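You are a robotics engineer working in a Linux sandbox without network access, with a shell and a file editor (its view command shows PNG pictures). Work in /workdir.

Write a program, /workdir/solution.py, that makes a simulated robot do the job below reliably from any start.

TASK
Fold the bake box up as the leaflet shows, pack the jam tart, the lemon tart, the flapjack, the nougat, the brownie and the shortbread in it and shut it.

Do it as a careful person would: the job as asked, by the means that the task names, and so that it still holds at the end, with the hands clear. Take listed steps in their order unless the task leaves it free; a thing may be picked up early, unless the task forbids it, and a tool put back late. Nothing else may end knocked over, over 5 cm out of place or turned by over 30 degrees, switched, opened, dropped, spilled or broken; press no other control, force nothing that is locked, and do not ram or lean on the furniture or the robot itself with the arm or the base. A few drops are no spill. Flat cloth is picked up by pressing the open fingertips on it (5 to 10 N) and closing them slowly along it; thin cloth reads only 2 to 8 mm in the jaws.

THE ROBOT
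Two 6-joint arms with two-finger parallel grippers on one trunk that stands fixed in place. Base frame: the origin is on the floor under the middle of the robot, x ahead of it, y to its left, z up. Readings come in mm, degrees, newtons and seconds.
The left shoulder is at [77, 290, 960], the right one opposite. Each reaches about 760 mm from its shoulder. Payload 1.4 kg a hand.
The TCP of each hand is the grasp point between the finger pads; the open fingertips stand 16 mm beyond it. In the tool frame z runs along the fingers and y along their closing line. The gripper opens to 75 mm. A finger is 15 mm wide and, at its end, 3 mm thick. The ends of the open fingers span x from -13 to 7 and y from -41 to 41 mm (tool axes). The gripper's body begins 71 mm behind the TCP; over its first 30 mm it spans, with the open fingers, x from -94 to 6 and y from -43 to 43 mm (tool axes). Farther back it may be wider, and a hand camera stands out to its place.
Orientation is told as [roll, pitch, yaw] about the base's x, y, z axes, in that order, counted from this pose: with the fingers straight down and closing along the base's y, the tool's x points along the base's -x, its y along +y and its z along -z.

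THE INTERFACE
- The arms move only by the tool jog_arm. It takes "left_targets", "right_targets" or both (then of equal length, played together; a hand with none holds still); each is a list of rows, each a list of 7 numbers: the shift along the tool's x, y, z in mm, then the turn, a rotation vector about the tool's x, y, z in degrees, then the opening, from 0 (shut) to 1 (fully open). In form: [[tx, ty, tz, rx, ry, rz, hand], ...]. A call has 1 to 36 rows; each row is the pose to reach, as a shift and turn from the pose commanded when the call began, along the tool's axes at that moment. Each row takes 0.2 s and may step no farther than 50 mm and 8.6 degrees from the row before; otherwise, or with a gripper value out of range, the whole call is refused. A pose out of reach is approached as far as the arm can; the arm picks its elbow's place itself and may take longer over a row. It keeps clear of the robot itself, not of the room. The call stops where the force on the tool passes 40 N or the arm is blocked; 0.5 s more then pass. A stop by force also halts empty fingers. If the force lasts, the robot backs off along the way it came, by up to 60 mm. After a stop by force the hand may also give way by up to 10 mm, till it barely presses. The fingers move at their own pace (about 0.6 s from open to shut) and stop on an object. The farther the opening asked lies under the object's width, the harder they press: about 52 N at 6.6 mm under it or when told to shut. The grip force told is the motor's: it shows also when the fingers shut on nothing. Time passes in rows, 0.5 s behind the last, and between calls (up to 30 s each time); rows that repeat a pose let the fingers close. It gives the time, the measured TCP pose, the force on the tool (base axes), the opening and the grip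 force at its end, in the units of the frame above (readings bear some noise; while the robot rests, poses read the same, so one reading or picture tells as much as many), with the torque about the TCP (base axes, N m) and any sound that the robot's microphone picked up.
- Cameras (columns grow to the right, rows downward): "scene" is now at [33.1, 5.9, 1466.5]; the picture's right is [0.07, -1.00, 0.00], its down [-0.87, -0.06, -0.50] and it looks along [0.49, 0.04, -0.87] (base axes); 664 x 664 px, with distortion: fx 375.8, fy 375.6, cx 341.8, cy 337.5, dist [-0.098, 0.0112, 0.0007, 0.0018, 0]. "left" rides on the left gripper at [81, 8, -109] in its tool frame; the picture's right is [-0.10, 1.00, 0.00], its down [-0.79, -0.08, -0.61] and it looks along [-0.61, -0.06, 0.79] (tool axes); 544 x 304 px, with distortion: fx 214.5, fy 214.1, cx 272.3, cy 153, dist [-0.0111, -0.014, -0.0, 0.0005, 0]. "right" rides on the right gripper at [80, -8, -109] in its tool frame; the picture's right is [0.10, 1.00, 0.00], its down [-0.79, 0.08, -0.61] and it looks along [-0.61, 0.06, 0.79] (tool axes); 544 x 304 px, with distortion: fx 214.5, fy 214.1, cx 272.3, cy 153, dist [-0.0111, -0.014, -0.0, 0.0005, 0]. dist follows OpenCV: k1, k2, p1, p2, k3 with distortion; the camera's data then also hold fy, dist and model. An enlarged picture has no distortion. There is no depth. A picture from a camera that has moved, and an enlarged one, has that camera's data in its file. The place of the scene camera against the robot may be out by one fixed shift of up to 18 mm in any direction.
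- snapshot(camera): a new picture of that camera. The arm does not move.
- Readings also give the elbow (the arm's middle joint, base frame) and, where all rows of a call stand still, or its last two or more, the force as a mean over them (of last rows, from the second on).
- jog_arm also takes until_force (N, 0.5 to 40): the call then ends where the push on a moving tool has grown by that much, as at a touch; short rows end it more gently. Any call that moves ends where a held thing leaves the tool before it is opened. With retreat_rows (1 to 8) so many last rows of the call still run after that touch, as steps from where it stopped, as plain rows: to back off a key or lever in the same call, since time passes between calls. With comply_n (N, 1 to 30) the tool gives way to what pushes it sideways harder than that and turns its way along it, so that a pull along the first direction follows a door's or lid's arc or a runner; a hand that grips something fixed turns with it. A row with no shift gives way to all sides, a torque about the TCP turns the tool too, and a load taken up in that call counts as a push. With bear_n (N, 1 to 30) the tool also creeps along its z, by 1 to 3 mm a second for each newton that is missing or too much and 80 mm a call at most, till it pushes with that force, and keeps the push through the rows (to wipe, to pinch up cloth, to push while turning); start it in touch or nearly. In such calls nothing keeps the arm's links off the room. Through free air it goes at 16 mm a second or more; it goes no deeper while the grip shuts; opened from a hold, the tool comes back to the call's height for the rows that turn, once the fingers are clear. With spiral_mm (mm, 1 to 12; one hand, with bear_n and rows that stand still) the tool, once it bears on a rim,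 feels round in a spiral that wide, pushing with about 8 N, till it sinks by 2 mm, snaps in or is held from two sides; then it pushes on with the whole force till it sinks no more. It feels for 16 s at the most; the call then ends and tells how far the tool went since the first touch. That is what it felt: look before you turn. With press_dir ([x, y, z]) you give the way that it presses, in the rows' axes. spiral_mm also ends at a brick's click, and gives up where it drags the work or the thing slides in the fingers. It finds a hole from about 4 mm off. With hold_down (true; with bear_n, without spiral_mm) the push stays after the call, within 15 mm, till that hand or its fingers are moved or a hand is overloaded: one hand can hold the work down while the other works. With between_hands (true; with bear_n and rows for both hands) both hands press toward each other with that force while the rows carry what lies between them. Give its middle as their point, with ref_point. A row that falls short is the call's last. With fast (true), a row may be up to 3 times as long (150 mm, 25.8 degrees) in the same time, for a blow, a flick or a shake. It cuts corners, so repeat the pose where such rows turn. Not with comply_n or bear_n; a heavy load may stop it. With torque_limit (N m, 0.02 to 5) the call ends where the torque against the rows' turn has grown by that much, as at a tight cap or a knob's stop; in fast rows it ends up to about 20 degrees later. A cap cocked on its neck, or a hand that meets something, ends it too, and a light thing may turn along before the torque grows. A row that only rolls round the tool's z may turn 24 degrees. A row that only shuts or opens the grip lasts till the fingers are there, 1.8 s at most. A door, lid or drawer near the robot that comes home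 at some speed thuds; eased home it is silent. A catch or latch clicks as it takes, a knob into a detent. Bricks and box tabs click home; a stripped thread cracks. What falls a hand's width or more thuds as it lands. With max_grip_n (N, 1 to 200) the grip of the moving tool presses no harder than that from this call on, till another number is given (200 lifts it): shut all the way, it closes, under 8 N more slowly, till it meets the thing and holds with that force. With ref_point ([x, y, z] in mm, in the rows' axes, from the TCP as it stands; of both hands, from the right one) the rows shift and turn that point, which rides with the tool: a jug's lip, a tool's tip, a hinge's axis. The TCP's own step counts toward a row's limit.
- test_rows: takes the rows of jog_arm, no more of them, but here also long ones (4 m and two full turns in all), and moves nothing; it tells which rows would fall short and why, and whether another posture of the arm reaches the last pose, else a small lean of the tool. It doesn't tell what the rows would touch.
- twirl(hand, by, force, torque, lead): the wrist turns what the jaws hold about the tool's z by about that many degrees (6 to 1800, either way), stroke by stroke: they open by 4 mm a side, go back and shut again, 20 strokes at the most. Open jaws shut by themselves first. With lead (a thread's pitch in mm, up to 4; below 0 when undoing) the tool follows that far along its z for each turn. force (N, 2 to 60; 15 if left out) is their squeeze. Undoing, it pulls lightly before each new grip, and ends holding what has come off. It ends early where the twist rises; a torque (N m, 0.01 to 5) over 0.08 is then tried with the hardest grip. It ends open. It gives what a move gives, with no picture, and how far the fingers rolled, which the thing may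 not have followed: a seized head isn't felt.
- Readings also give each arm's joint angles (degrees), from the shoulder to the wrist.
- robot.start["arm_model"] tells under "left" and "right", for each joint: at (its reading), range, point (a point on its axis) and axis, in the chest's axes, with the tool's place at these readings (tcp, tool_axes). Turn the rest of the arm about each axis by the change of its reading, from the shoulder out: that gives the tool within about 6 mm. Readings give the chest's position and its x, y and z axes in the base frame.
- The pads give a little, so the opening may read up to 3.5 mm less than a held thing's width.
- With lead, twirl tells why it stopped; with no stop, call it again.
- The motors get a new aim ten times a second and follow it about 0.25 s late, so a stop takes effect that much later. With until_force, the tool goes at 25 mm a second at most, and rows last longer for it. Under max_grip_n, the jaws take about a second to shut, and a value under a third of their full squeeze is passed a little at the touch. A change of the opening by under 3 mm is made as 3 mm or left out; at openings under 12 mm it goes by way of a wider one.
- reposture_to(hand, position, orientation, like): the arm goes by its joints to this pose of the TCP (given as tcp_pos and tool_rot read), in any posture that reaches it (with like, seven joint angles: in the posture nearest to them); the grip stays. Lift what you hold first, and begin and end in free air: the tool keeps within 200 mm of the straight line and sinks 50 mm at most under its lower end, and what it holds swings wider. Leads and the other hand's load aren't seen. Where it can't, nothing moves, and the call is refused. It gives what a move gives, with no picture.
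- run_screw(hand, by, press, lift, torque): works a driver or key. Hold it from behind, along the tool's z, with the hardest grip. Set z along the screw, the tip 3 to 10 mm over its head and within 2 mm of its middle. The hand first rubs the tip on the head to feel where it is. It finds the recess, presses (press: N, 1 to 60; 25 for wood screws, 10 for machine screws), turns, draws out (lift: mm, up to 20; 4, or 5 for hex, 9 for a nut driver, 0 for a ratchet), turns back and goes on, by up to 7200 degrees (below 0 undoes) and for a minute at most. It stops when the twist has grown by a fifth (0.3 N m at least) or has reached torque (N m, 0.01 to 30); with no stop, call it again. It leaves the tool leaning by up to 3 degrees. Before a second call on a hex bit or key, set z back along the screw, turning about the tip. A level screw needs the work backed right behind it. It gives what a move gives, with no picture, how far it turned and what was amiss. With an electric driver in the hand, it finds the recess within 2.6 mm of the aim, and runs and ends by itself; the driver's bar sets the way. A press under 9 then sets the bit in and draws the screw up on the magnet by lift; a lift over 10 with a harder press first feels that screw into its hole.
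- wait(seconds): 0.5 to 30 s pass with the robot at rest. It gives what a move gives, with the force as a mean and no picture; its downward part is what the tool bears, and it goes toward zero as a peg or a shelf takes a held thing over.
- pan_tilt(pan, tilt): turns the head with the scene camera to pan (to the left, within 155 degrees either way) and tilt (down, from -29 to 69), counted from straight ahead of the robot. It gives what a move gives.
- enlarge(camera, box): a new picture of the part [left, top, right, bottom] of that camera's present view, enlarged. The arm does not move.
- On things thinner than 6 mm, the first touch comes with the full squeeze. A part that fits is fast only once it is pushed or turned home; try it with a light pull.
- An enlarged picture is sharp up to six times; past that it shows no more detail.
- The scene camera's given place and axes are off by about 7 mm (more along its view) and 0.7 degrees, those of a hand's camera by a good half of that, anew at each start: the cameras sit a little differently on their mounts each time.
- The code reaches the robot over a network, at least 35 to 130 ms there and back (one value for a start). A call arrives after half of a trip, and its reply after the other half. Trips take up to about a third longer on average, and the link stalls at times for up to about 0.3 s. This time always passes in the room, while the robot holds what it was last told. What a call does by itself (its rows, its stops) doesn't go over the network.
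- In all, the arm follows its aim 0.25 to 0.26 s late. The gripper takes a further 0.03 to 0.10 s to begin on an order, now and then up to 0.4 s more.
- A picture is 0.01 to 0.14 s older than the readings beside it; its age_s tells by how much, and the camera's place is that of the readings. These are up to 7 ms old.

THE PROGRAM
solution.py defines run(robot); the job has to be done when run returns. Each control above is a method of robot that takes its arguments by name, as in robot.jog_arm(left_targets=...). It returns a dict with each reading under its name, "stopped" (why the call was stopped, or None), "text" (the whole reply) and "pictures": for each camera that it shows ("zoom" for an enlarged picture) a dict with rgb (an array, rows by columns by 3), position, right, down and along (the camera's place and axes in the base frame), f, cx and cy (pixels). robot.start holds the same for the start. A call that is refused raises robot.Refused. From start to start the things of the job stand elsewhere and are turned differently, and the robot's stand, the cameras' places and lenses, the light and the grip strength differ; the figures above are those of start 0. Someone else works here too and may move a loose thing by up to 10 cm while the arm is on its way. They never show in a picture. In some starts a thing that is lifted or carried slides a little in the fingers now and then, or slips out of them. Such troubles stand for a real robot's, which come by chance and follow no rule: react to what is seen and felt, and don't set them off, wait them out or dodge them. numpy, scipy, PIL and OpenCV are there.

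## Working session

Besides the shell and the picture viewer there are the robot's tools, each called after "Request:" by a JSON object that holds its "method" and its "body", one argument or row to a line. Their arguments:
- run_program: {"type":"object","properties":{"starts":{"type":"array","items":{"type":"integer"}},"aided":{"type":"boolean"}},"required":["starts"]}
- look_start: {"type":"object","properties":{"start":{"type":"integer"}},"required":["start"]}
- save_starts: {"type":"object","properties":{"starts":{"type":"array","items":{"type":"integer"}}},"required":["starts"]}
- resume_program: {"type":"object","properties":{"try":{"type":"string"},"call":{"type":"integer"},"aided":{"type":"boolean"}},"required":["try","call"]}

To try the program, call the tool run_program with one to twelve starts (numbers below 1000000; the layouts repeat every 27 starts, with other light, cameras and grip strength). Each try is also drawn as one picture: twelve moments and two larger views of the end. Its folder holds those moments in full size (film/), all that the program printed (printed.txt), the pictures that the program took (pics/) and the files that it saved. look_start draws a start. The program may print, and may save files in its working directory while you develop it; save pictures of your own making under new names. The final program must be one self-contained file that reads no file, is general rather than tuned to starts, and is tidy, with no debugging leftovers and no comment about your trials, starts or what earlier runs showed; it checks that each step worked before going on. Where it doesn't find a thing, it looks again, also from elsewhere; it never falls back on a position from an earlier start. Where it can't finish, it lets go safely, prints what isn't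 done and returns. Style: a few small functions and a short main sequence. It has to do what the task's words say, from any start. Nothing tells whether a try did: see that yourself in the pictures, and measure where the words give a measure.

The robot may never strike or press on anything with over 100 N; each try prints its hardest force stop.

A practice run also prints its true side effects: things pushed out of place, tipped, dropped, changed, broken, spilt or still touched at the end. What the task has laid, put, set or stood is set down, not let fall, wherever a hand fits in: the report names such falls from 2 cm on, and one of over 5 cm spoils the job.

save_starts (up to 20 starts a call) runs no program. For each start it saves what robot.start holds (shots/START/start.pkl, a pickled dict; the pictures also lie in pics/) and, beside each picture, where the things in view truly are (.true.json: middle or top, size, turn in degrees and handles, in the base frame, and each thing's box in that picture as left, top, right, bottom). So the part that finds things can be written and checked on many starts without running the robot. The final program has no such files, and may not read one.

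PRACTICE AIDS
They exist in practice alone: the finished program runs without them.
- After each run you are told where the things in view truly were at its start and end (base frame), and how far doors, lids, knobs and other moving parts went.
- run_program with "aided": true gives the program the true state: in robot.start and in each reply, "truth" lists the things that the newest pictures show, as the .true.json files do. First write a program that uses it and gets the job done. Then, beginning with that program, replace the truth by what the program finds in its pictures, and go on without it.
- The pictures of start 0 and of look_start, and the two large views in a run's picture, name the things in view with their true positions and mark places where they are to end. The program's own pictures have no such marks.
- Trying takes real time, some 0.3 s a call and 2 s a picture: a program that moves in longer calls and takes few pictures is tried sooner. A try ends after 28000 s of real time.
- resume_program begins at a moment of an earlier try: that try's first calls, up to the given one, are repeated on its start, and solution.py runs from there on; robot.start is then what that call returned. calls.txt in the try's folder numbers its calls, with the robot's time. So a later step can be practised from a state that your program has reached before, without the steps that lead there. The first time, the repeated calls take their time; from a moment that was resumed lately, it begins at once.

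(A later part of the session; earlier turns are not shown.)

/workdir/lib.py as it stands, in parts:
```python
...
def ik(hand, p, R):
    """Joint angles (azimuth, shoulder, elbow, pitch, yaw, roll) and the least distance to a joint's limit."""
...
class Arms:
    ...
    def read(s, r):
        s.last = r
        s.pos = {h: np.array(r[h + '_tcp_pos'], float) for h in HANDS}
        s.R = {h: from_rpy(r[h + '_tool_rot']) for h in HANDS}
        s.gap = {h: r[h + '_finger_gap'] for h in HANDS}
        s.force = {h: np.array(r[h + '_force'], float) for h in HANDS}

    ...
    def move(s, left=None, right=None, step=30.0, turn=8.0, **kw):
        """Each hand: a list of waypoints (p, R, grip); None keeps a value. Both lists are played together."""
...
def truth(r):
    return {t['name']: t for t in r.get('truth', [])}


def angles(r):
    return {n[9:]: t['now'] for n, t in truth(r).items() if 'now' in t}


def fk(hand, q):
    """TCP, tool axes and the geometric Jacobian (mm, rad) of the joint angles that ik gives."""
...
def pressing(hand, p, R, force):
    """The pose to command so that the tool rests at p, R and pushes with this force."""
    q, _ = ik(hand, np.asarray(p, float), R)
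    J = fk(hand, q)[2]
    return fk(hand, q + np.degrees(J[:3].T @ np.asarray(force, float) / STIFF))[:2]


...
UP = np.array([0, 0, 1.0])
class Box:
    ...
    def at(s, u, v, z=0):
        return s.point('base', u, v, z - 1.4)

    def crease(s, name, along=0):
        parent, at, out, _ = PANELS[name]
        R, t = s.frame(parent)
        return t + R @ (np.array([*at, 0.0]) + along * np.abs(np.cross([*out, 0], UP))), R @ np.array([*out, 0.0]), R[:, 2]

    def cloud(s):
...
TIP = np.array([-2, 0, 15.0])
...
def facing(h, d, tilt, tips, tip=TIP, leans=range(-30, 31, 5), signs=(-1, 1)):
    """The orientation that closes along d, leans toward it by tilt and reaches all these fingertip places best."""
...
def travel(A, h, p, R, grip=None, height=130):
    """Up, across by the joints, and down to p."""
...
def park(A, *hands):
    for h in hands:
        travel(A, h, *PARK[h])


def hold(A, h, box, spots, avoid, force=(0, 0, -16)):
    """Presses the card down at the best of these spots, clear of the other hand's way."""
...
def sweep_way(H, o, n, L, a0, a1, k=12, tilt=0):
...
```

View /workdir/my/v.jpg

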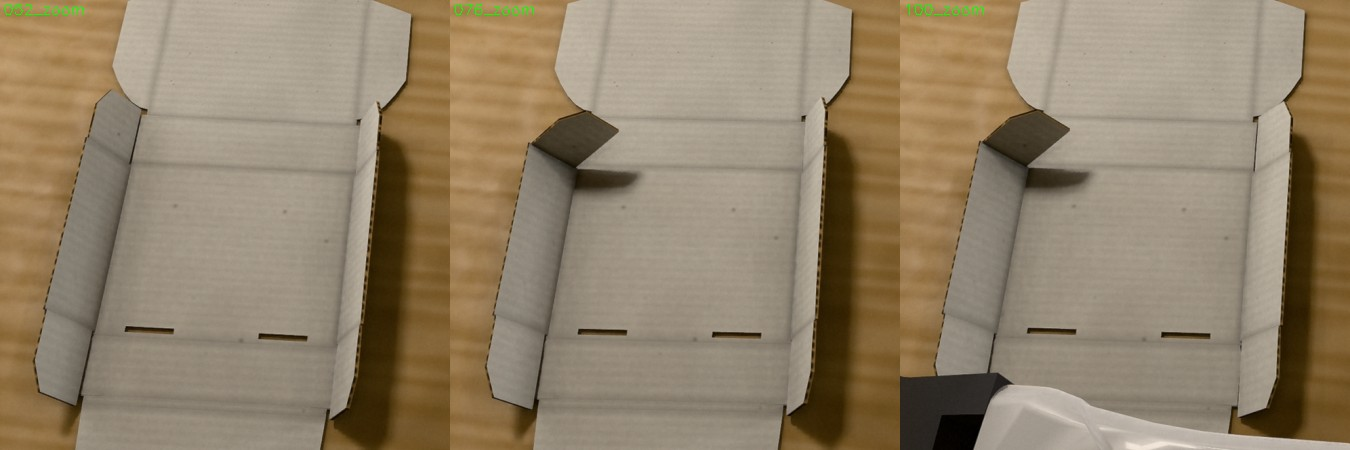

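```bash
cd /workdir; ls; cat lib.py; echo ------; cat solution.py
```

```text
__pycache__
lib.py
mont.py
my
pics
runs
shots
solution.py
start0
import json
import numpy as np
import cv2
from scipy.spatial.transform import Rotation as Rot
np.set_printoptions(precision=1, suppress=True, linewidth=200)

DOWN = np.diag([-1.0, 1.0, -1.0])
HANDS = ('left', 'right')
TABLE = 740.0


def rot(axis, deg):
    axis = np.asarray(axis, float)
    return Rot.from_rotvec(np.radians(deg) * axis / np.linalg.norm(axis)).as_matrix()


def rx(d): return rot([1, 0, 0], d)
def ry(d): return rot([0, 1, 0], d)
def rz(d): return rot([0, 0, 1], d)


def aim(azimuth=0, tilt=0, roll=0):
    """Fingers lean by tilt toward azimuth; roll turns the hand about them (seen from above, counter-clockwise)."""
    return rz(azimuth) @ ry(-tilt) @ rz(roll) @ DOWN


def rpy(R):
    return Rot.from_matrix(R @ DOWN.T).as_euler('xyz', degrees=True)


def from_rpy(a):
    return Rot.from_euler('xyz', a, degrees=True).as_matrix() @ DOWN


def rotvec(R):
    return np.degrees(Rot.from_matrix(R).as_rotvec())


def ik(hand, p, R):
    """Joint angles (azimuth, shoulder, elbow, pitch, yaw, roll) and the least distance to a joint's limit."""
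    base = np.array([60, 300 if hand == 'left' else -300, 960.0])
    w = p - 166.3 * R[:, 2] - 44 * R[:, 0] - base
    az = np.degrees(np.arctan2(w[1], w[0]))
    Rl = rz(-az) @ R
    z = Rl[:, 2]
    yaw = np.degrees(np.arcsin(np.clip(z[1], -1, 1)))
    pitch = np.degrees(np.arctan2(-z[2], z[0]))
    if pitch < -90: pitch += 360
    r = np.hypot(w[0], w[1]) - 20 - 74 * np.cos(np.radians(pitch))
    h = w[2] + 74 * np.sin(np.radians(pitch))
    d = np.hypot(r, h)
    a, b = 264.0, 252.2
    if d > a + b - 1e-6:
        return np.zeros(6), -(d - a - b) - 10
    j2 = 90 - np.degrees(np.arctan2(h, r) + np.arccos((a * a + d * d - b * b) / (2 * a * d)))
    j4 = 180 - np.degrees(np.arccos((a * a + b * b - d * d) / (2 * a * b))) + 13.76
    j5 = pitch - (j2 + j4 - 90)
    M = (ry(pitch) @ rz(yaw) @ ry(90)).T @ Rl
    roll = np.degrees(np.arctan2(M[1, 0], M[0, 0]))
    q = np.array([az, j2, j4, j5, yaw, roll])
    lo = np.array([-140, -88, 14, -88, -88, -118]); hi = np.array([140, 118, 175, 88, 88, 118])
    return q, min((q - lo).min(), (hi - q).min())


class Arms:
    def __init__(s, robot):
        s.robot = robot
        s.read(robot.start)
        s.cmd = {h: (s.pos[h].copy(), s.R[h].copy()) for h in HANDS}
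        s.grip = {h: s.gap[h] / 75 for h in HANDS}

    def read(s, r):
        s.last = r
        s.pos = {h: np.array(r[h + '_tcp_pos'], float) for h in HANDS}
        s.R = {h: from_rpy(r[h + '_tool_rot']) for h in HANDS}
        s.gap = {h: r[h + '_finger_gap'] for h in HANDS}
        s.force = {h: np.array(r[h + '_force'], float) for h in HANDS}

    def repose(s, h, p, R):
        r = s.robot.reposture_to(hand=h, position=[float(x) for x in p], orientation=[float(x) for x in rpy(R)])
        s.read(r)
        s.cmd[h] = (np.array(p, float), R)
        return r

    def move(s, left=None, right=None, step=30.0, turn=8.0, **kw):
        """Each hand: a list of waypoints (p, R, grip); None keeps a value. Both lists are played together."""
        plan = {h: w for h, w in (('left', left), ('right', right)) if w is not None}
        n = max(len(w) for w in plan.values())
        rows = {h: [] for h in plan}
        cur = {h: (*s.cmd[h], s.grip[h]) for h in plan}
        for i in range(n):
            nxt = {}
            for h, w in plan.items():
                t = tuple(w[min(i, len(w) - 1)]) + (None,) * 3
                nxt[h] = tuple(c if x is None else x for c, x in zip(cur[h], t[:3]))
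            k = max(1, *(int(np.ceil(max(np.linalg.norm(np.subtract(nxt[h][0], cur[h][0])) / step,
                                         np.linalg.norm(rotvec(cur[h][1].T @ nxt[h][1])) / turn) - 1e-6)) for h in plan))
            for h in plan:
                (p0, R0, g0), (p1, R1, g1) = cur[h], nxt[h]
                rv = Rot.from_matrix(R0.T @ R1).as_rotvec()
                for t in np.arange(1, k + 1) / k:
                    rows[h].append((p0 + t * (np.array(p1, float) - p0), R0 @ Rot.from_rotvec(t * rv).as_matrix(), g0 + t * (g1 - g0)))
                cur[h] = (np.array(p1, float), R1, g1)
        total = len(next(iter(rows.values())))
        for a in range(0, total, 36):
            args = {}
            for h in plan:
                p0, R0 = s.cmd[h]
                args[h + '_targets'] = [[*map(float, R0.T @ (p - p0)), *map(float, rotvec(R0.T @ R)), float(np.clip(g, 0, 1))] for p, R, g in rows[h][a:a + 36]]
            r = s.robot.jog_arm(**args, **kw)
            s.read(r)
            for h in plan:
                p, R, g = rows[h][a:a + 36][-1]
                s.cmd[h] = (p, R); s.grip[h] = g
                q = ik(h, s.pos[h], s.R[h])[0]
                with open('k.txt', 'a') as f:
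                    print(*np.radians(ik(h, p, R)[0] - q), *(fk(h, q)[2].T @ np.r_[s.force[h] / 1000, r[h + '_ft_torque']]), file=f)
            if r['stopped'] or 'bear_n' in kw:
                if r['stopped']: print('stopped:', r['stopped'])
                for h in plan:
                    s.cmd[h] = (s.pos[h].copy(), s.R[h].copy())
                break
        return r

    def show(s, tag=''):
        for h in HANDS:
            print(tag, h[0], 'pos', s.pos[h], 'err', s.pos[h] - s.cmd[h][0], 'rerr', rotvec(s.R[h] @ s.cmd[h][1].T), 'F', s.force[h], 'gap', s.gap[h])


def project(pic, P):
    d = np.asarray(P, float) - pic['position']
    z = d @ pic['along']
    x, y = d @ pic['right'] / z, d @ pic['down'] / z
    if 'dist' in pic:
        k1, k2, p1, p2, _ = pic['dist']
        r2 = x * x + y * y
        k = 1 + k1 * r2 + k2 * r2 * r2
        x, y = x * k + 2 * p1 * x * y + p2 * (r2 + 2 * x * x), y * k + p1 * (r2 + 2 * y * y) + 2 * p2 * x * y
    return np.stack([x * pic['f'] + pic['cx'], y * pic.get('fy', pic['f']) + pic['cy']], -1)


def zoom(robot, pic, P, radius, camera='scene'):
    c = project(pic, P)
    h = radius * pic['f'] / ((np.array(P) - pic['position']) @ pic['along'])
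    H, W = pic['rgb'].shape[:2]
    c = np.clip(c, h, [W - h, H - h])
    return robot.enlarge(camera=camera, box=[int(c[0] - h), int(c[1] - h), int(c[0] + h), int(c[1] + h)])


def truth(r):
    return {t['name']: t for t in r.get('truth', [])}


def angles(r):
    return {n[9:]: t['now'] for n, t in truth(r).items() if 'now' in t}


def fk(hand, q):
    """TCP, tool axes and the geometric Jacobian (mm, rad) of the joint angles that ik gives."""
    p = np.array([60, 300 if hand == 'left' else -300, 960.0]); R = np.eye(3)
    chain = [((0, 0, 1), q[0], (20, 0, 0)), ((0, 1, 0), q[1], (0, 0, 264)), ((0, 1, 0), q[2] - 90, (245, 0, 60)),
             ((0, 1, 0), q[3], (74, 0, 0)), ((0, 0, 1), q[4], (0, 0, 0)), ((1, 0, 0), q[5], (166.3, 0, -44))]
    pts, axes = [], []
    for axis, angle, link in chain:
        pts.append(p); axes.append(R @ axis)
        R = R @ rot(axis, angle)
        p = p + R @ link
    J = np.array([np.r_[np.cross(a, p - c), a] for a, c in zip(axes, pts)]).T
    return p, R @ ry(90), J


STIFF = np.array([80, 80, 80, 10, 10, 10]) * 1000.0


def pressing(hand, p, R, force):
    """The pose to command so that the tool rests at p, R and pushes with this force."""
    q, _ = ik(hand, np.asarray(p, float), R)
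    J = fk(hand, q)[2]
    return fk(hand, q + np.degrees(J[:3].T @ np.asarray(force, float) / STIFF))[:2]


def felt(A, h, K=None):
    q, _ = ik(h, A.pos[h], A.R[h]); qc, _ = ik(h, *A.cmd[h])
    return qc - q


# ---------------------------------------------------------------- hand model
def hand_points(gap=0.0):
    pts = []
    for z in (15, 5, -5, -17, -30, -42, -55, -68):
        x0, thick = np.interp(-z, [-16, 40, 55, 68], [-8, -50, -68, -94]), np.interp(-z, [-16, 0, 68], [3.5, 6, 20])
        for x in np.linspace(x0, 5, 2 + int(-x0 / 20)):
            pts += [(x, s * (gap / 2 + t), z) for s in (-1, 1) for t in (0, thick)]
    pts += [(x, y, z) for x in np.linspace(-94, 6, 6) for y in np.linspace(-55, 55, 6) for z in (-72, -100)]
    pts += [(-44 + 32 * np.cos(a), 32 * np.sin(a), z) for a in np.arange(8) * np.pi / 4 for z in (-120, -145, -170, -195)]
    pts += [(88 + x, y, -118 + z) for x in (-17, 17) for y in (-22, 22) for z in (-17, 17)]
    pts += [(x, 0, -125 - (80 - x) * 0.3) for x in (0, 20, 40, 60)]
    return np.array(pts, float)


# ---------------------------------------------------------------- box model
def both(pts):
    return pts + [(-u, v) for u, v in pts[::-1]]


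PANELS = {  # name: parent, point on the crease, direction away from it, outline
    'base': (None, (0, 0), (0, 0), both([(91.5, -76.5), (91.5, 76.5)])),
    'front wall': ('base', (0, -76.5), (0, -1), both([(91.5, -123.7), (91.5, -76.5)])),
    'wall top': ('front wall', (0, -123.7), (0, -1), both([(87.5, -130.4), (87.5, -123.7)])),
    'inner wall': ('wall top', (0, -130.4), (0, -1), both([(32, -174.3), (35, -177.5), (64, -177.5), (67, -174.3), (85, -174.3), (87.5, -130.4)])),
    'back wall': ('base', (0, 76.5), (0, 1), both([(91.5, 76.5), (91.5, 123.7)])),
    'lid': ('back wall', (0, 123.7), (0, 1), both([(88, 123.7), (88, 267)])),
    'lid flap': ('lid', (0, 267), (0, 1), both([(81, 267), (72, 305)]))}
for side, s in (('left', -1), ('right', 1)):
    for name, parent, at, out, pts in (
            ('side', 'base', (91.5, 0), (1, 0), [(91.5, -73.3), (138.7, -73.3), (138.7, 73.3), (91.5, 73.3)]),
            ('front ear', side + ' side', (115.7, -73.3), (0, -1), [(94.5, -132), (126, -132), (137, -111), (137, -73.3), (94.5, -73.3)]),
            ('back ear', side + ' side', (115.7, 73.3), (0, 1), [(94.5, 73.3), (137, 73.3), (137, 107), (127, 126.5), (94.5, 126.5)]),
            ('lid wing', 'lid', (88, 195), (1, 0), [(88, 128), (95, 130), (103, 135), (115, 151), (126, 172), (126, 245), (88, 260)])):
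        PANELS[side + ' ' + name] = (parent, (s * at[0], at[1]), (s * out[0], out[1]), [(s * u, v) for u, v in pts[::s]])
UP = np.array([0, 0, 1.0])


class Box:
    def __init__(s, x=0, y=0, yaw=0):
        s.pose = np.array([x, y, yaw], float)
        s.angle = {n: 0.0 for n in PANELS}

    def frame(s, name):
        parent, at, out, _ = PANELS[name]
        if parent is None:
            return rz(s.pose[2]), np.array([*s.pose[:2], TABLE + 1.4])
        R, t = s.frame(parent)
        F, h = rot(np.cross([*out, 0], UP), s.angle[name]), np.array([*at, 0.0])
        return R @ F, t + R @ (h - F @ h)

    def point(s, name, u, v, w=0):
        R, t = s.frame(name)
        return t + R @ np.array([u, v, w], float)

    def at(s, u, v, z=0):
        return s.point('base', u, v, z - 1.4)

    def crease(s, name, along=0):
        parent, at, out, _ = PANELS[name]
        R, t = s.frame(parent)
        return t + R @ (np.array([*at, 0.0]) + along * np.abs(np.cross([*out, 0], UP))), R @ np.array([*out, 0.0]), R[:, 2]

    def cloud(s):
        pts = []
        for n, (_, _, _, poly) in PANELS.items():
            R, t = s.frame(n)
            P = np.c_[poly, np.zeros(len(poly))] @ R.T + t
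            for a, b in zip(P, np.roll(P, 1, 0)):
                pts += list(np.linspace(a, b, 2 + int(np.linalg.norm(a - b) / 8)))
        pts = np.array(pts)
        return pts[pts[:, 2] > TABLE + 8]


# ---------------------------------------------------------------- planning
from scipy.spatial import cKDTree
TIP = np.array([-2, 0, 15.0])
PARK = {'left': ([230, 470, 990], aim(20, 0, 0)), 'right': ([230, -400, 990], aim(-15, 0, 0))}


def margin(h, poses):
    return min(ik(h, p, R)[1] for p, R in poses)


def body(poses, gap=0):
    H = hand_points(gap)
    return np.vstack([H @ R.T + p for p, R in poses])


def apart(a, b):
    return cKDTree(a).query(b)[0].min() if len(a) and len(b) else 1e3


def facing(h, d, tilt, tips, tip=TIP, leans=range(-30, 31, 5), signs=(-1, 1)):
    """The orientation that closes along d, leans toward it by tilt and reaches all these fingertip places best."""
    az = np.degrees(np.arctan2(d[1], d[0]))
    best = []
    for sign in signs:
        for lean in leans:
            R = rot(d, lean) @ aim(az, tilt, 90 * sign)
            m = margin(h, [(p - R @ tip, R) for p in tips])
            best.append((min(m, 25) - 0.25 * abs(lean) - 100 * (m < 8), m, lean, sign, R))
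    b = max(best, key=lambda b: b[0])
    print('  facing', h, 'margin %.0f lean %d sign %d' % b[1:4])
    return b[4]


def travel(A, h, p, R, grip=None, height=130):
    """Up, across by the joints, and down to p."""
    p0, R0 = A.cmd[h]
    p = np.array(p, float)
    def over(p, R):
        c = p + max(0, TABLE + height - p[2]) * UP
        home = np.array([60, 300 if h == 'left' else -300, c[2]])
        while ik(h, c, R)[1] < 3 and np.linalg.norm(c - home) > 300:
            c = c + 10 * (home - c) / np.linalg.norm(home - c)
        return c
    a, b = over(p0, R0), over(p, R)
    qa, qb = ik(h, a, R0)[0], ik(h, b, R)[0]
    n = int(np.abs(qa - qb).max() / 5) + 2
    way = [(p0 + min(45, a[2] - p0[2]) * UP, R0), (a, R0)]
    for t in np.linspace(0, 1, n)[1:]:
        c, Rc = fk(h, qa + t * (qb - qa))[:2]
        way.append((c + max(0, min(a[2], b[2]) - c[2]) * UP, Rc, grip))
    return A.move(**{h: way + [(p + min(45, b[2] - p[2]) * UP, R), (p, R)]}, step=40)


def park(A, *hands):
    for h in hands:
        travel(A, h, *PARK[h])


def hold(A, h, box, spots, avoid, force=(0, 0, -16)):
    """Presses the card down at the best of these spots, clear of the other hand's way."""
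    walls, tree, best = box.cloud(), cKDTree(avoid), []
    home = np.array([60, 300 if h == 'left' else -300])
    H = hand_points(0)
    for k, spot in enumerate(spots):
        az0 = np.degrees(np.arctan2(*(spot[:2] - home)[::-1]))
        for az in az0 + np.arange(-90, 91, 30):
            for tilt in (10, 20, 30, 40):
                for roll in (-135, -90, -45, 0, 45, 90, 135):
                    R = aim(az, tilt, roll)
                    p = spot - R @ TIP
                    m = ik(h, p, R)[1]
                    if m < 12: continue
                    pts = H @ R.T + p
                    c, w = tree.query(pts)[0].min(), min(apart(walls, pts), pts[H[:, 2] < -40, 2].min() - TABLE)
                    best.append((min(m, 25) + min(c, 50) + 2 * min(w, 22) - 0.15 * tilt - 2 * k, m, c, w, k, az - az0, tilt, roll, p, R))
    for b in sorted(best, key=lambda b: -b[0]):
        p, R = b[-2:]
        if ik(h, *pressing(h, p, R, force))[1] > 3: break
    print('  hold', h, 'margin %.0f clear %.0f walls %.0f spot %d az %.0f tilt %d roll %d' % b[1:8])
    travel(A, h, p + 25 * UP, R, 0)
    A.move(**{h: [(p - 2 * UP, R), pressing(h, p, R, force)]}, step=10)
    return p, R


def let_go(A, h, p, R):
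    A.move(**{h: [(p, R), (p + 30 * UP, R)]}, step=12)


def polar(o, n, a):
    return o * np.cos(np.radians(a)) + n * np.sin(np.radians(a))


def pry(A, h, H, o, L, R, N, f, top, rep=None):
    """Lifts a flat flap by friction on its edge, L from the crease H."""
    tip = np.array([-2, 39 * np.sign(R[:, 1] @ o), 15.0])
    E = H + L * o; E[2] = TABLE
    at = lambda p, F=(0, 0, 0): pressing(h, p - R @ tip, R, F)
    travel(A, h, *at(E + 9 * o + 25 * UP), 1)
    A.move(**{h: [at(E + 9 * o + 5 * UP), at(E + 7 * o, -2 * UP)]}, step=10)
    A.move(**{h: [at(E - 3 * o, -N * o - 2 * UP), at(E - 3 * o, -N * o - UP)]}, step=6)
    off = A.pos[h] + A.R[h] @ tip - E
    print('  pry contact s %.1f z %.1f' % (off @ o, off[2]))
    H0 = E + (off @ o - L) * o
    def arc(a, k=1):
        return at(H0 + L * polar(o, UP, a), k * (-N * polar(o, UP, a) + (1 + f * min(a / 28, 1)) * polar(o, UP, a + 90) + UP))
    A.move(**{h: [arc(0), arc(6)]}, step=1.5)
    A.move(**{h: [arc(a) for a in np.linspace(6, top, 5)[1:]]}, step=2.5)
    if rep: rep()
    here = A.pos[h] + A.R[h] @ tip
    A.move(**{h: [at(here + 12 * polar(o, UP, top)), at(here + 12 * polar(o, UP, top) + 20 * UP + 10 * o)]}, step=10)


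def sweep_way(H, o, n, L, a0, a1, k=12, tilt=0):
    way = []
    for a in np.linspace(a0, a1, int(abs(a1 - a0) / 8) + 2):
        e, t = polar(o, n, a), polar(o, n, a + 90)
        p = H + L * e - k * polar(o, n, max(a, 90 - tilt)) - 5 * t
        p[2] = max(p[2], TABLE + 3)
        way.append((p, t))
    return way
------
import sys,time
sys.path.insert(0,'/workdir')
from lib import *
def upd(A,box):
    t=truth(A.last)
    if 'bake box' in t: box.pose[:]=[*t['bake box']['centre'][:2],t['bake box']['yaw']]
    box.angle.update(angles(A.last))
def rep(A,box,tag,*names):
    upd(A,box); an=angles(A.last); print(tag,box.pose,[an.get(n) for n in names],flush=True)
def flap(A,box,name,h,g,L,spots,over,N=9,f=3.5):
    H,o,n=box.crease(name)
    way=sweep_way(H,o,n,L,5,over,tilt=10)
    R1=facing(h,-o,7,[H+(L-39)*o,H+(L-60)*o+35*UP]); R2=facing(h,-o,20,[way[0][0],way[-1][0]])
    avoid=np.vstack([body([(H+(L-39)*o+20*UP,R1),(H+(L-60)*o+50*UP,R1)],75),body([(p-R2@TIP,R2) for p,_ in way[::4]+way[-1:]])])
    held=hold(A,g,box,spots,avoid,-18*UP+2*o)
    for i in range(3):
        pry(A,h,H,o,L,R1,N+i,f,52,lambda:rep(A,box,'top',name)); rep(A,box,'pried',name)
        if box.angle[name]>8: break
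    A.move(**{h:[(H+(L+15)*o+40*UP-R2@TIP,R2,0),(H+(L+10)*o+3*UP-R2@TIP,R2,0)]},step=20)
    A.move(**{h:[pressing(h,p-R2@TIP,R2,4.5*t*min(1,i/3)) for i,(p,t) in enumerate(way)]},step=8); rep(A,box,'over',name)
    A.move(**{h:[(p-R2@TIP,R2) for p,t in way[::-1][:8]]+[(way[-8][0]+40*UP+10*o-R2@TIP,R2)]},step=12); rep(A,box,'rest',name)
    park(A,h); let_go(A,g,*held); park(A,g); rep(A,box,'parked',name)
def ear(A,box,name,h,g,spots,over):
    H,o,n=box.crease(name); H=H.copy(); H[2]=TABLE+20
    way=[(H+38*polar(o,n,a)-5*polar(o,n,a+90),polar(o,n,a+90)) for a in np.linspace(-25,over,16)]
    R=facing(h,n,0,[way[0][0],way[8][0],way[-1][0]])
    held=hold(A,g,box,spots,body([(p-R@TIP,R) for p,_ in way[::3]]),-10*UP)
    travel(A,h,way[0][0]-R@TIP,R,0)
    A.move(**{h:[pressing(h,p-R@TIP,R,1.3*t*min(1,i/4)) for i,(p,t) in enumerate(way)]},step=8); rep(A,box,'over',name)
    A.move(**{h:[(p-R@TIP,R) for p,t in way[::-1][:7]]+[(way[-7][0]+50*UP-R@TIP,R)]},step=12); rep(A,box,'rest',name,name.split()[0]+' side')
    park(A,h); let_go(A,g,*held); park(A,g)
def run(robot):
    t0=time.time()
    A=Arms(robot); sc=robot.start['pictures']['scene']; box=Box()
    for h in HANDS: A.repose(h,*PARK[h])
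    upd(A,box)
    flap(A,box,'left side','left','right',47.2,[box.at(u,0,2) for u in (20,35,50,65)],126)
    flap(A,box,'right side','right','left',47.2,[box.at(-u,0,2) for u in (20,35,50)],126)
    zoom(robot,sc,box.at(0,0,20),170)
    ear(A,box,'left front ear','left','right',[box.at(u,v,2) for u,v in ((30,40),(40,100),(50,150))],122)
    ear(A,box,'left back ear','left','right',[box.at(u,v,2) for u,v in ((30,-40),(40,-100),(50,-150))],128)
    zoom(robot,sc,box.at(0,0,20),170)
    ear(A,box,'right front ear','right','left',[box.at(-u,v,2) for u,v in ((30,40),(40,100),(50,150))],122)
    ear(A,box,'right back ear','right','left',[box.at(-u,v,2) for u,v in ((30,-40),(40,-100),(50,-150))],128)
    zoom(robot,sc,box.at(0,0,20),170); print(time.time()-t0)
```

View /workdir/start0/pics/000_scene.png

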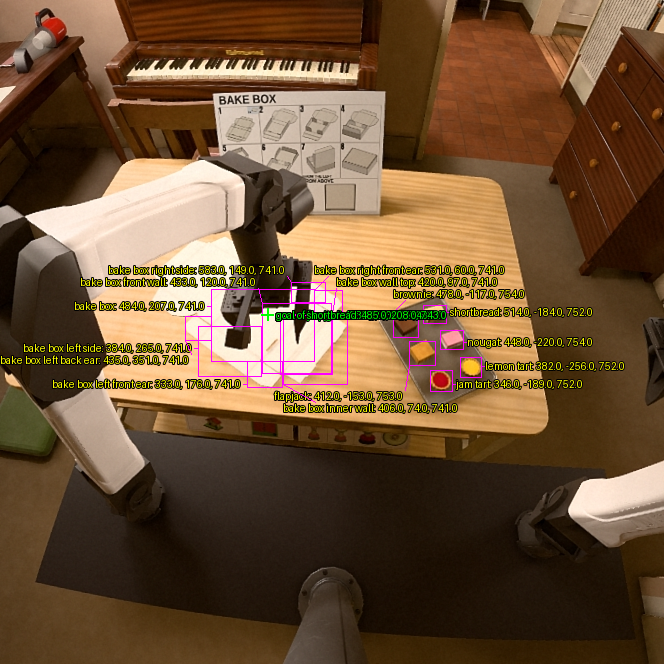

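```bash
cd /workdir; ls runs runs/001*/pics my | head -80; cat runs/013_start18/printed.txt | head -70; cat mont.py
```

```text
my:
kin.py
m0.jpg
m1.jpg
m2.jpg
ov.py
rect.png
rect.py
top.py
v.jpg

runs:
003_start0
004_start0
005_start18
006_start18
007_start18
008_start18
009_start18
010_start18
011_start18
012_start18
013_start18
  facing left margin 46 lean 0 sign 1
  facing left margin 47 lean 0 sign 1
  hold right margin 32 clear 59 walls 33 spot 0 az 0 tilt 40 roll -90
  pry contact s -5.1 z 0.6
top [405. 188. -89.] [39.7]
pried [405. 188. -89.] [14.8]
over [405. 188. -89.] [114.6]
rest [405. 188. -89.] [57.5]
parked [404. 188. -89.] [57.4]
  facing right margin 32 lean -10 sign -1
  facing right margin 36 lean 0 sign -1
  hold left margin 48 clear 51 walls 24 spot 2 az -90 tilt 20 roll 90
  pry contact s 1.1 z 3.2
top [404. 188. -89.] [21.6]
pried [404. 188. -89.] [5.3]
  pry contact s 0.1 z 3.4
top [404. 189. -89.] [37.2]
pried [404. 189. -89.] [14.9]
over [404. 189. -89.] [125.7]
rest [404. 189. -89.] [63.8]
parked [404. 189. -89.] [None]
  facing left margin 42 lean 0 sign 1
  hold right margin 29 clear 35 walls 21 spot 1 az 30 tilt 40 roll 0
over [404. 187. -88.] [1.5]
rest [402. 185. -87.] [1.1, 57.5]
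  facing left margin 30 lean 0 sign 1
  hold right margin 33 clear 58 walls 31 spot 0 az 0 tilt 10 roll -90
over [402. 185. -87.] [145.4]
rest [402. 185. -87.] [73.4, 52.4]
  facing right margin 28 lean -10 sign -1
  hold left margin 29 clear 61 walls 29 spot 2 az -90 tilt 10 roll 0
over [402. 187. -88.] [-1.5]
rest [402. 187. -88.] [-1.5, None]
  facing right margin 3 lean -30 sign 1
  hold left margin 24 clear 55 walls 36 spot 2 az 90 tilt 10 roll 0
over [402. 187. -88.] [0.0]
rest [402. 187. -88.] [None, 46.9]
386.39295196533203
#!/usr/bin/env python3
"""mont.py RUN [patterns...] [-w width] [-c cols]  -> my/v.jpg"""
import sys, glob, cv2, numpy as np, os
a=sys.argv[1:]; w=500; c=3
if '-w' in a: i=a.index('-w'); w=int(a[i+1]); del a[i:i+2]
if '-c' in a: i=a.index('-c'); c=int(a[i+1]); del a[i:i+2]
runs=sorted(glob.glob('/workdir/runs/*'),key=lambda r:int(os.path.basename(r).split('_')[0]))
fs=[]
for tok in a[0].split(','):
    run=runs[int(tok)] if tok.startswith('-') else [r for r in runs if int(os.path.basename(r).split('_')[0])==int(tok)][0]
    for p in (a[1:] or ['pics/*zoom.png']):
        sl=None
        if '@' in p: p,sl=p.split('@')
        g=sorted(glob.glob(run+'/'+p))
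        fs+=eval('g[%s]'%sl) if sl else g
ims=[]
for f in fs:
    im=cv2.imread(f); im=cv2.resize(im,(w,int(im.shape[0]*w/im.shape[1])),interpolation=cv2.INTER_AREA)
    cv2.putText(im,(f.split('/')[3][:3]+' ' if ',' in a[0] else '')+os.path.basename(f)[:-4],(3,14),0,.5,(0,255,0),1); ims.append(im)
rows=[]
for i in range(0,len(ims),c):
    r=ims[i:i+c]; h=max(x.shape[0] for x in r)
    r=[np.pad(x,((0,h-x.shape[0]),(0,0),(0,0))) for x in r]
    r=np.hstack(r); rows.append(np.pad(r,((0,0),(0,w*min(c,len(ims))-r.shape[1]),(0,0))))
cv2.imwrite('/workdir/my/v.jpg',np.vstack(rows),[cv2.IMWRITE_JPEG_QUALITY,90]); print(run,len(ims))ls: cannot access 'runs/001*/pics': No such file or directory
```

```bash
cd /workdir; ls runs/003_start0/pics runs/004_start0/pics runs/013_start18/pics runs/013_start18; head -5 runs/013_start18/calls.txt | cut -c1-300; grep -c . runs/013_start18/calls.txt; ./mont.py 13 'pics/*zoom.png' -w 600 -c 3
```

```text
runs/003_start0/pics:
000_left.json
000_left.png
000_right.json
000_right.png
000_scene.json
000_scene.png
002_scene.json
002_scene.png
003_zoom.json
003_zoom.png
004_zoom.json
004_zoom.png
005_zoom.json
005_zoom.png
006_zoom.json
006_zoom.png

runs/004_start0/pics:
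000_left.json
000_left.png
000_right.json
000_right.png
000_scene.json
000_scene.png
002_zoom.json
002_zoom.png
003_zoom.json
003_zoom.png
005_zoom.json
005_zoom.png
008_zoom.json
008_zoom.png
009_left.json
009_left.png

runs/013_start18:
calls.txt
film
film.png
k.txt
pics
printed.txt
solution.py

runs/013_start18/pics:
000_left.json
000_left.png
000_right.json
000_right.png
000_scene.json
000_scene.png
052_zoom.json
052_zoom.png
076_zoom.json
076_zoom.png
100_zoom.json
100_zoom.png
1 1.6 s reposture_to
2 3.0 s reposture_to
3 9.1 s jog_arm
4 13.5 s jog_arm
5 16.9 s jog_arm
73
/workdir/runs/013_start18 3
```

View /workdir/my/v.jpg

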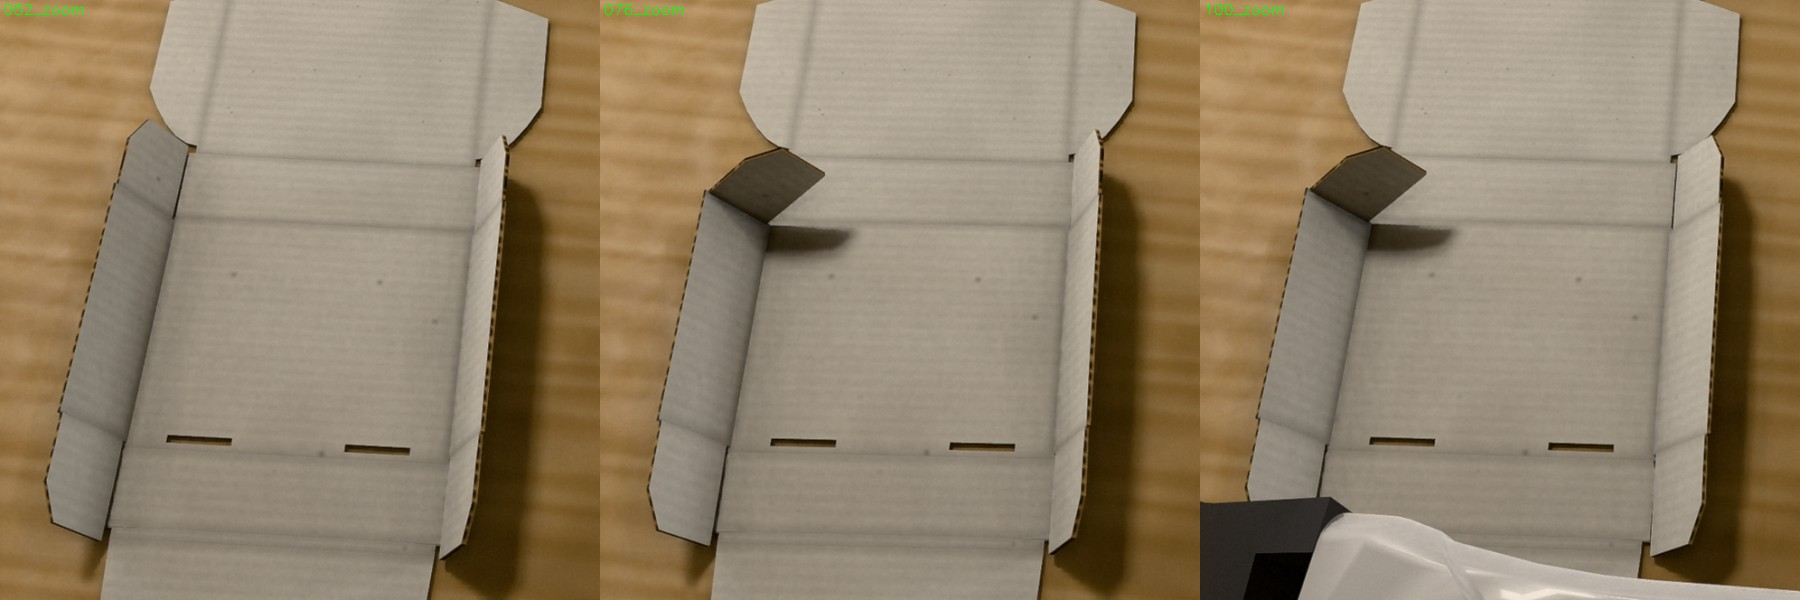

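```bash
cd /workdir; ./mont.py 3,4 'pics/*zoom.png' -w 500 -c 4
```

```text
/workdir/runs/004_start0 8
```

View /workdir/my/v.jpg

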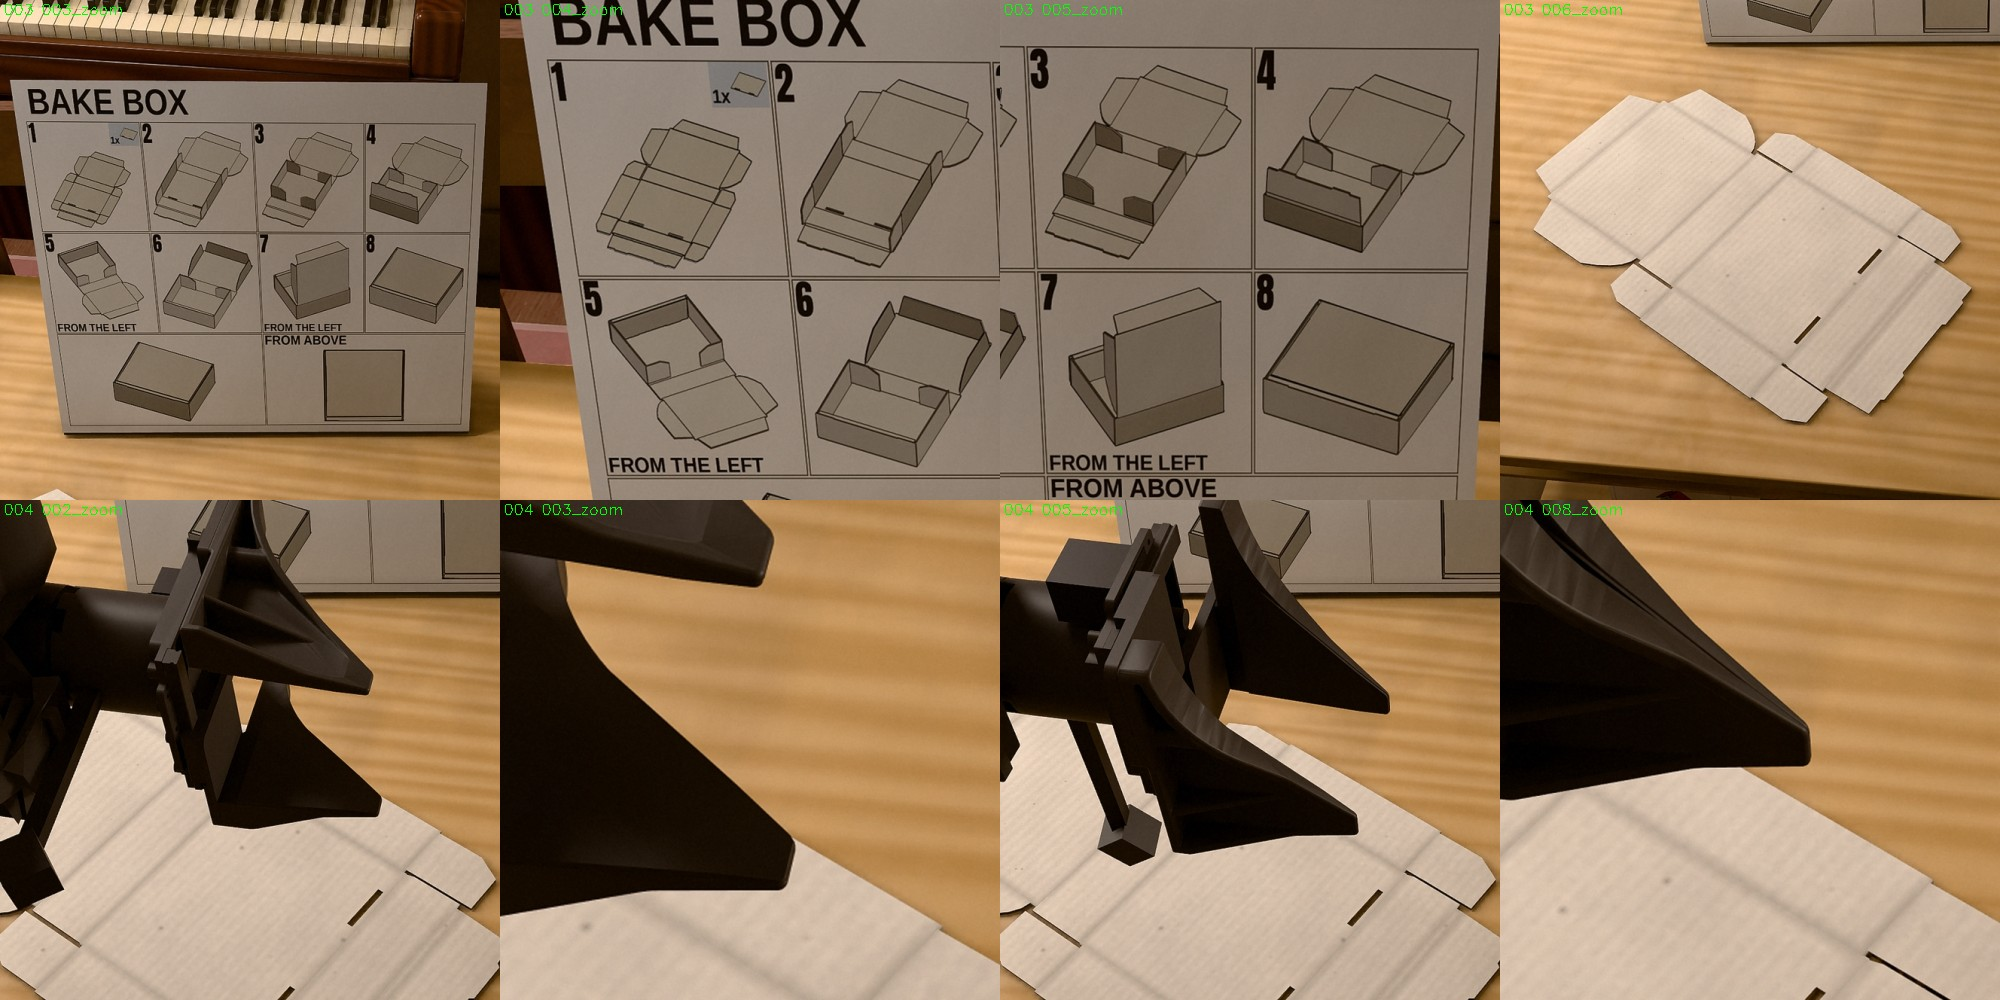

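```bash
cd /workdir; grep -n enlarge runs/013_start18/calls.txt; sed -n 28,40p runs/013_start18/calls.txt
python - <<'E'
import re
s=open('lib.py').read()
s=s.replace("""                q = ik(h, s.pos[h], s.R[h])[0]
                with open('k.txt', 'a') as f:
                    print(*np.radians(ik(h, p, R)[0] - q), *(fk(h, q)[2].T @ np.r_[s.force[h] / 1000, r[h + '_ft_torque']]), file=f)
""","")
open('lib.py','w').write(s)
E
cat > solution.py <<'E'
import sys,time
sys.path.insert(0,'/workdir')
from lib import *
def upd(A,box):
    t=truth(A.last)
    if 'bake box' in t: box.pose[:]=[*t['bake box']['centre'][:2],t['bake box']['yaw']]
    box.angle.update(angles(A.last))
def rep(A,box,tag,*names):
    upd(A,box); an=angles(A.last); print(tag,box.pose,[an.get(n) for n in names],flush=True)
def over(A,box,name,h,a1,F,rows=0):
    H,o,n=box.crease(name)
    way=sweep_way(H,o,n,47.2,box.angle[name]-15,a1,tilt=10)
    R2=facing(h,-o,20,[way[0][0],way[-1][0]])
    travel(A,h,way[0][0]-R2@TIP,R2,0)
    A.move(**{h:[pressing(h,p-R2@TIP,R2,4.5*t*min(1,i/3)) for i,(p,t) in enumerate(way)]},step=8); rep(A,box,'over',name)
    if F:
        p,t=way[-1]
        A.move(**{h:[pressing(h,p-R2@TIP,R2,F*t)]*(2+rows)},step=8); rep(A,box,'pressed',name); print(A.force[h],A.pos[h])
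    A.move(**{h:[(p-R2@TIP,R2) for p,t in way[::-1][:12]]+[(way[-12][0]+40*UP+10*o-R2@TIP,R2)]},step=12); rep(A,box,'rest',name)
def run(robot):
    A=Arms(robot); box=Box(); A.read(robot.snapshot(camera='scene')) if 0 else None
    A.read(robot.wait(seconds=0.5)); upd(A,box)
    held=hold(A,'right',box,[box.at(u,0,2) for u in (30,45)],box.cloud()[:1],-16*UP)
    over(A,box,'left side','left',150,0)
    over(A,box,'left side','left',180,0)
    over(A,box,'left side','left',180,20,10)
    park(A,'left')
    for i in range(3):
        A.read(robot.wait(seconds=20)); rep(A,box,'wait','left side','right side')
E
```

```text
37:37 115.2 s enlarge
54:54 182.1 s enlarge
73:73 243.9 s enlarge
28 87.9 s jog_arm
29 91.3 s jog_arm
30 94.1 s jog_arm
31 95.7 s jog_arm
32 100.5 s jog_arm
33 103.7 s jog_arm
34 109.7 s jog_arm
35 111.7 s jog_arm
36 115.1 s jog_arm
37 115.2 s enlarge
38 122.6 s jog_arm
39 125.7 s jog_arm
40 129.1 s jog_arm
```

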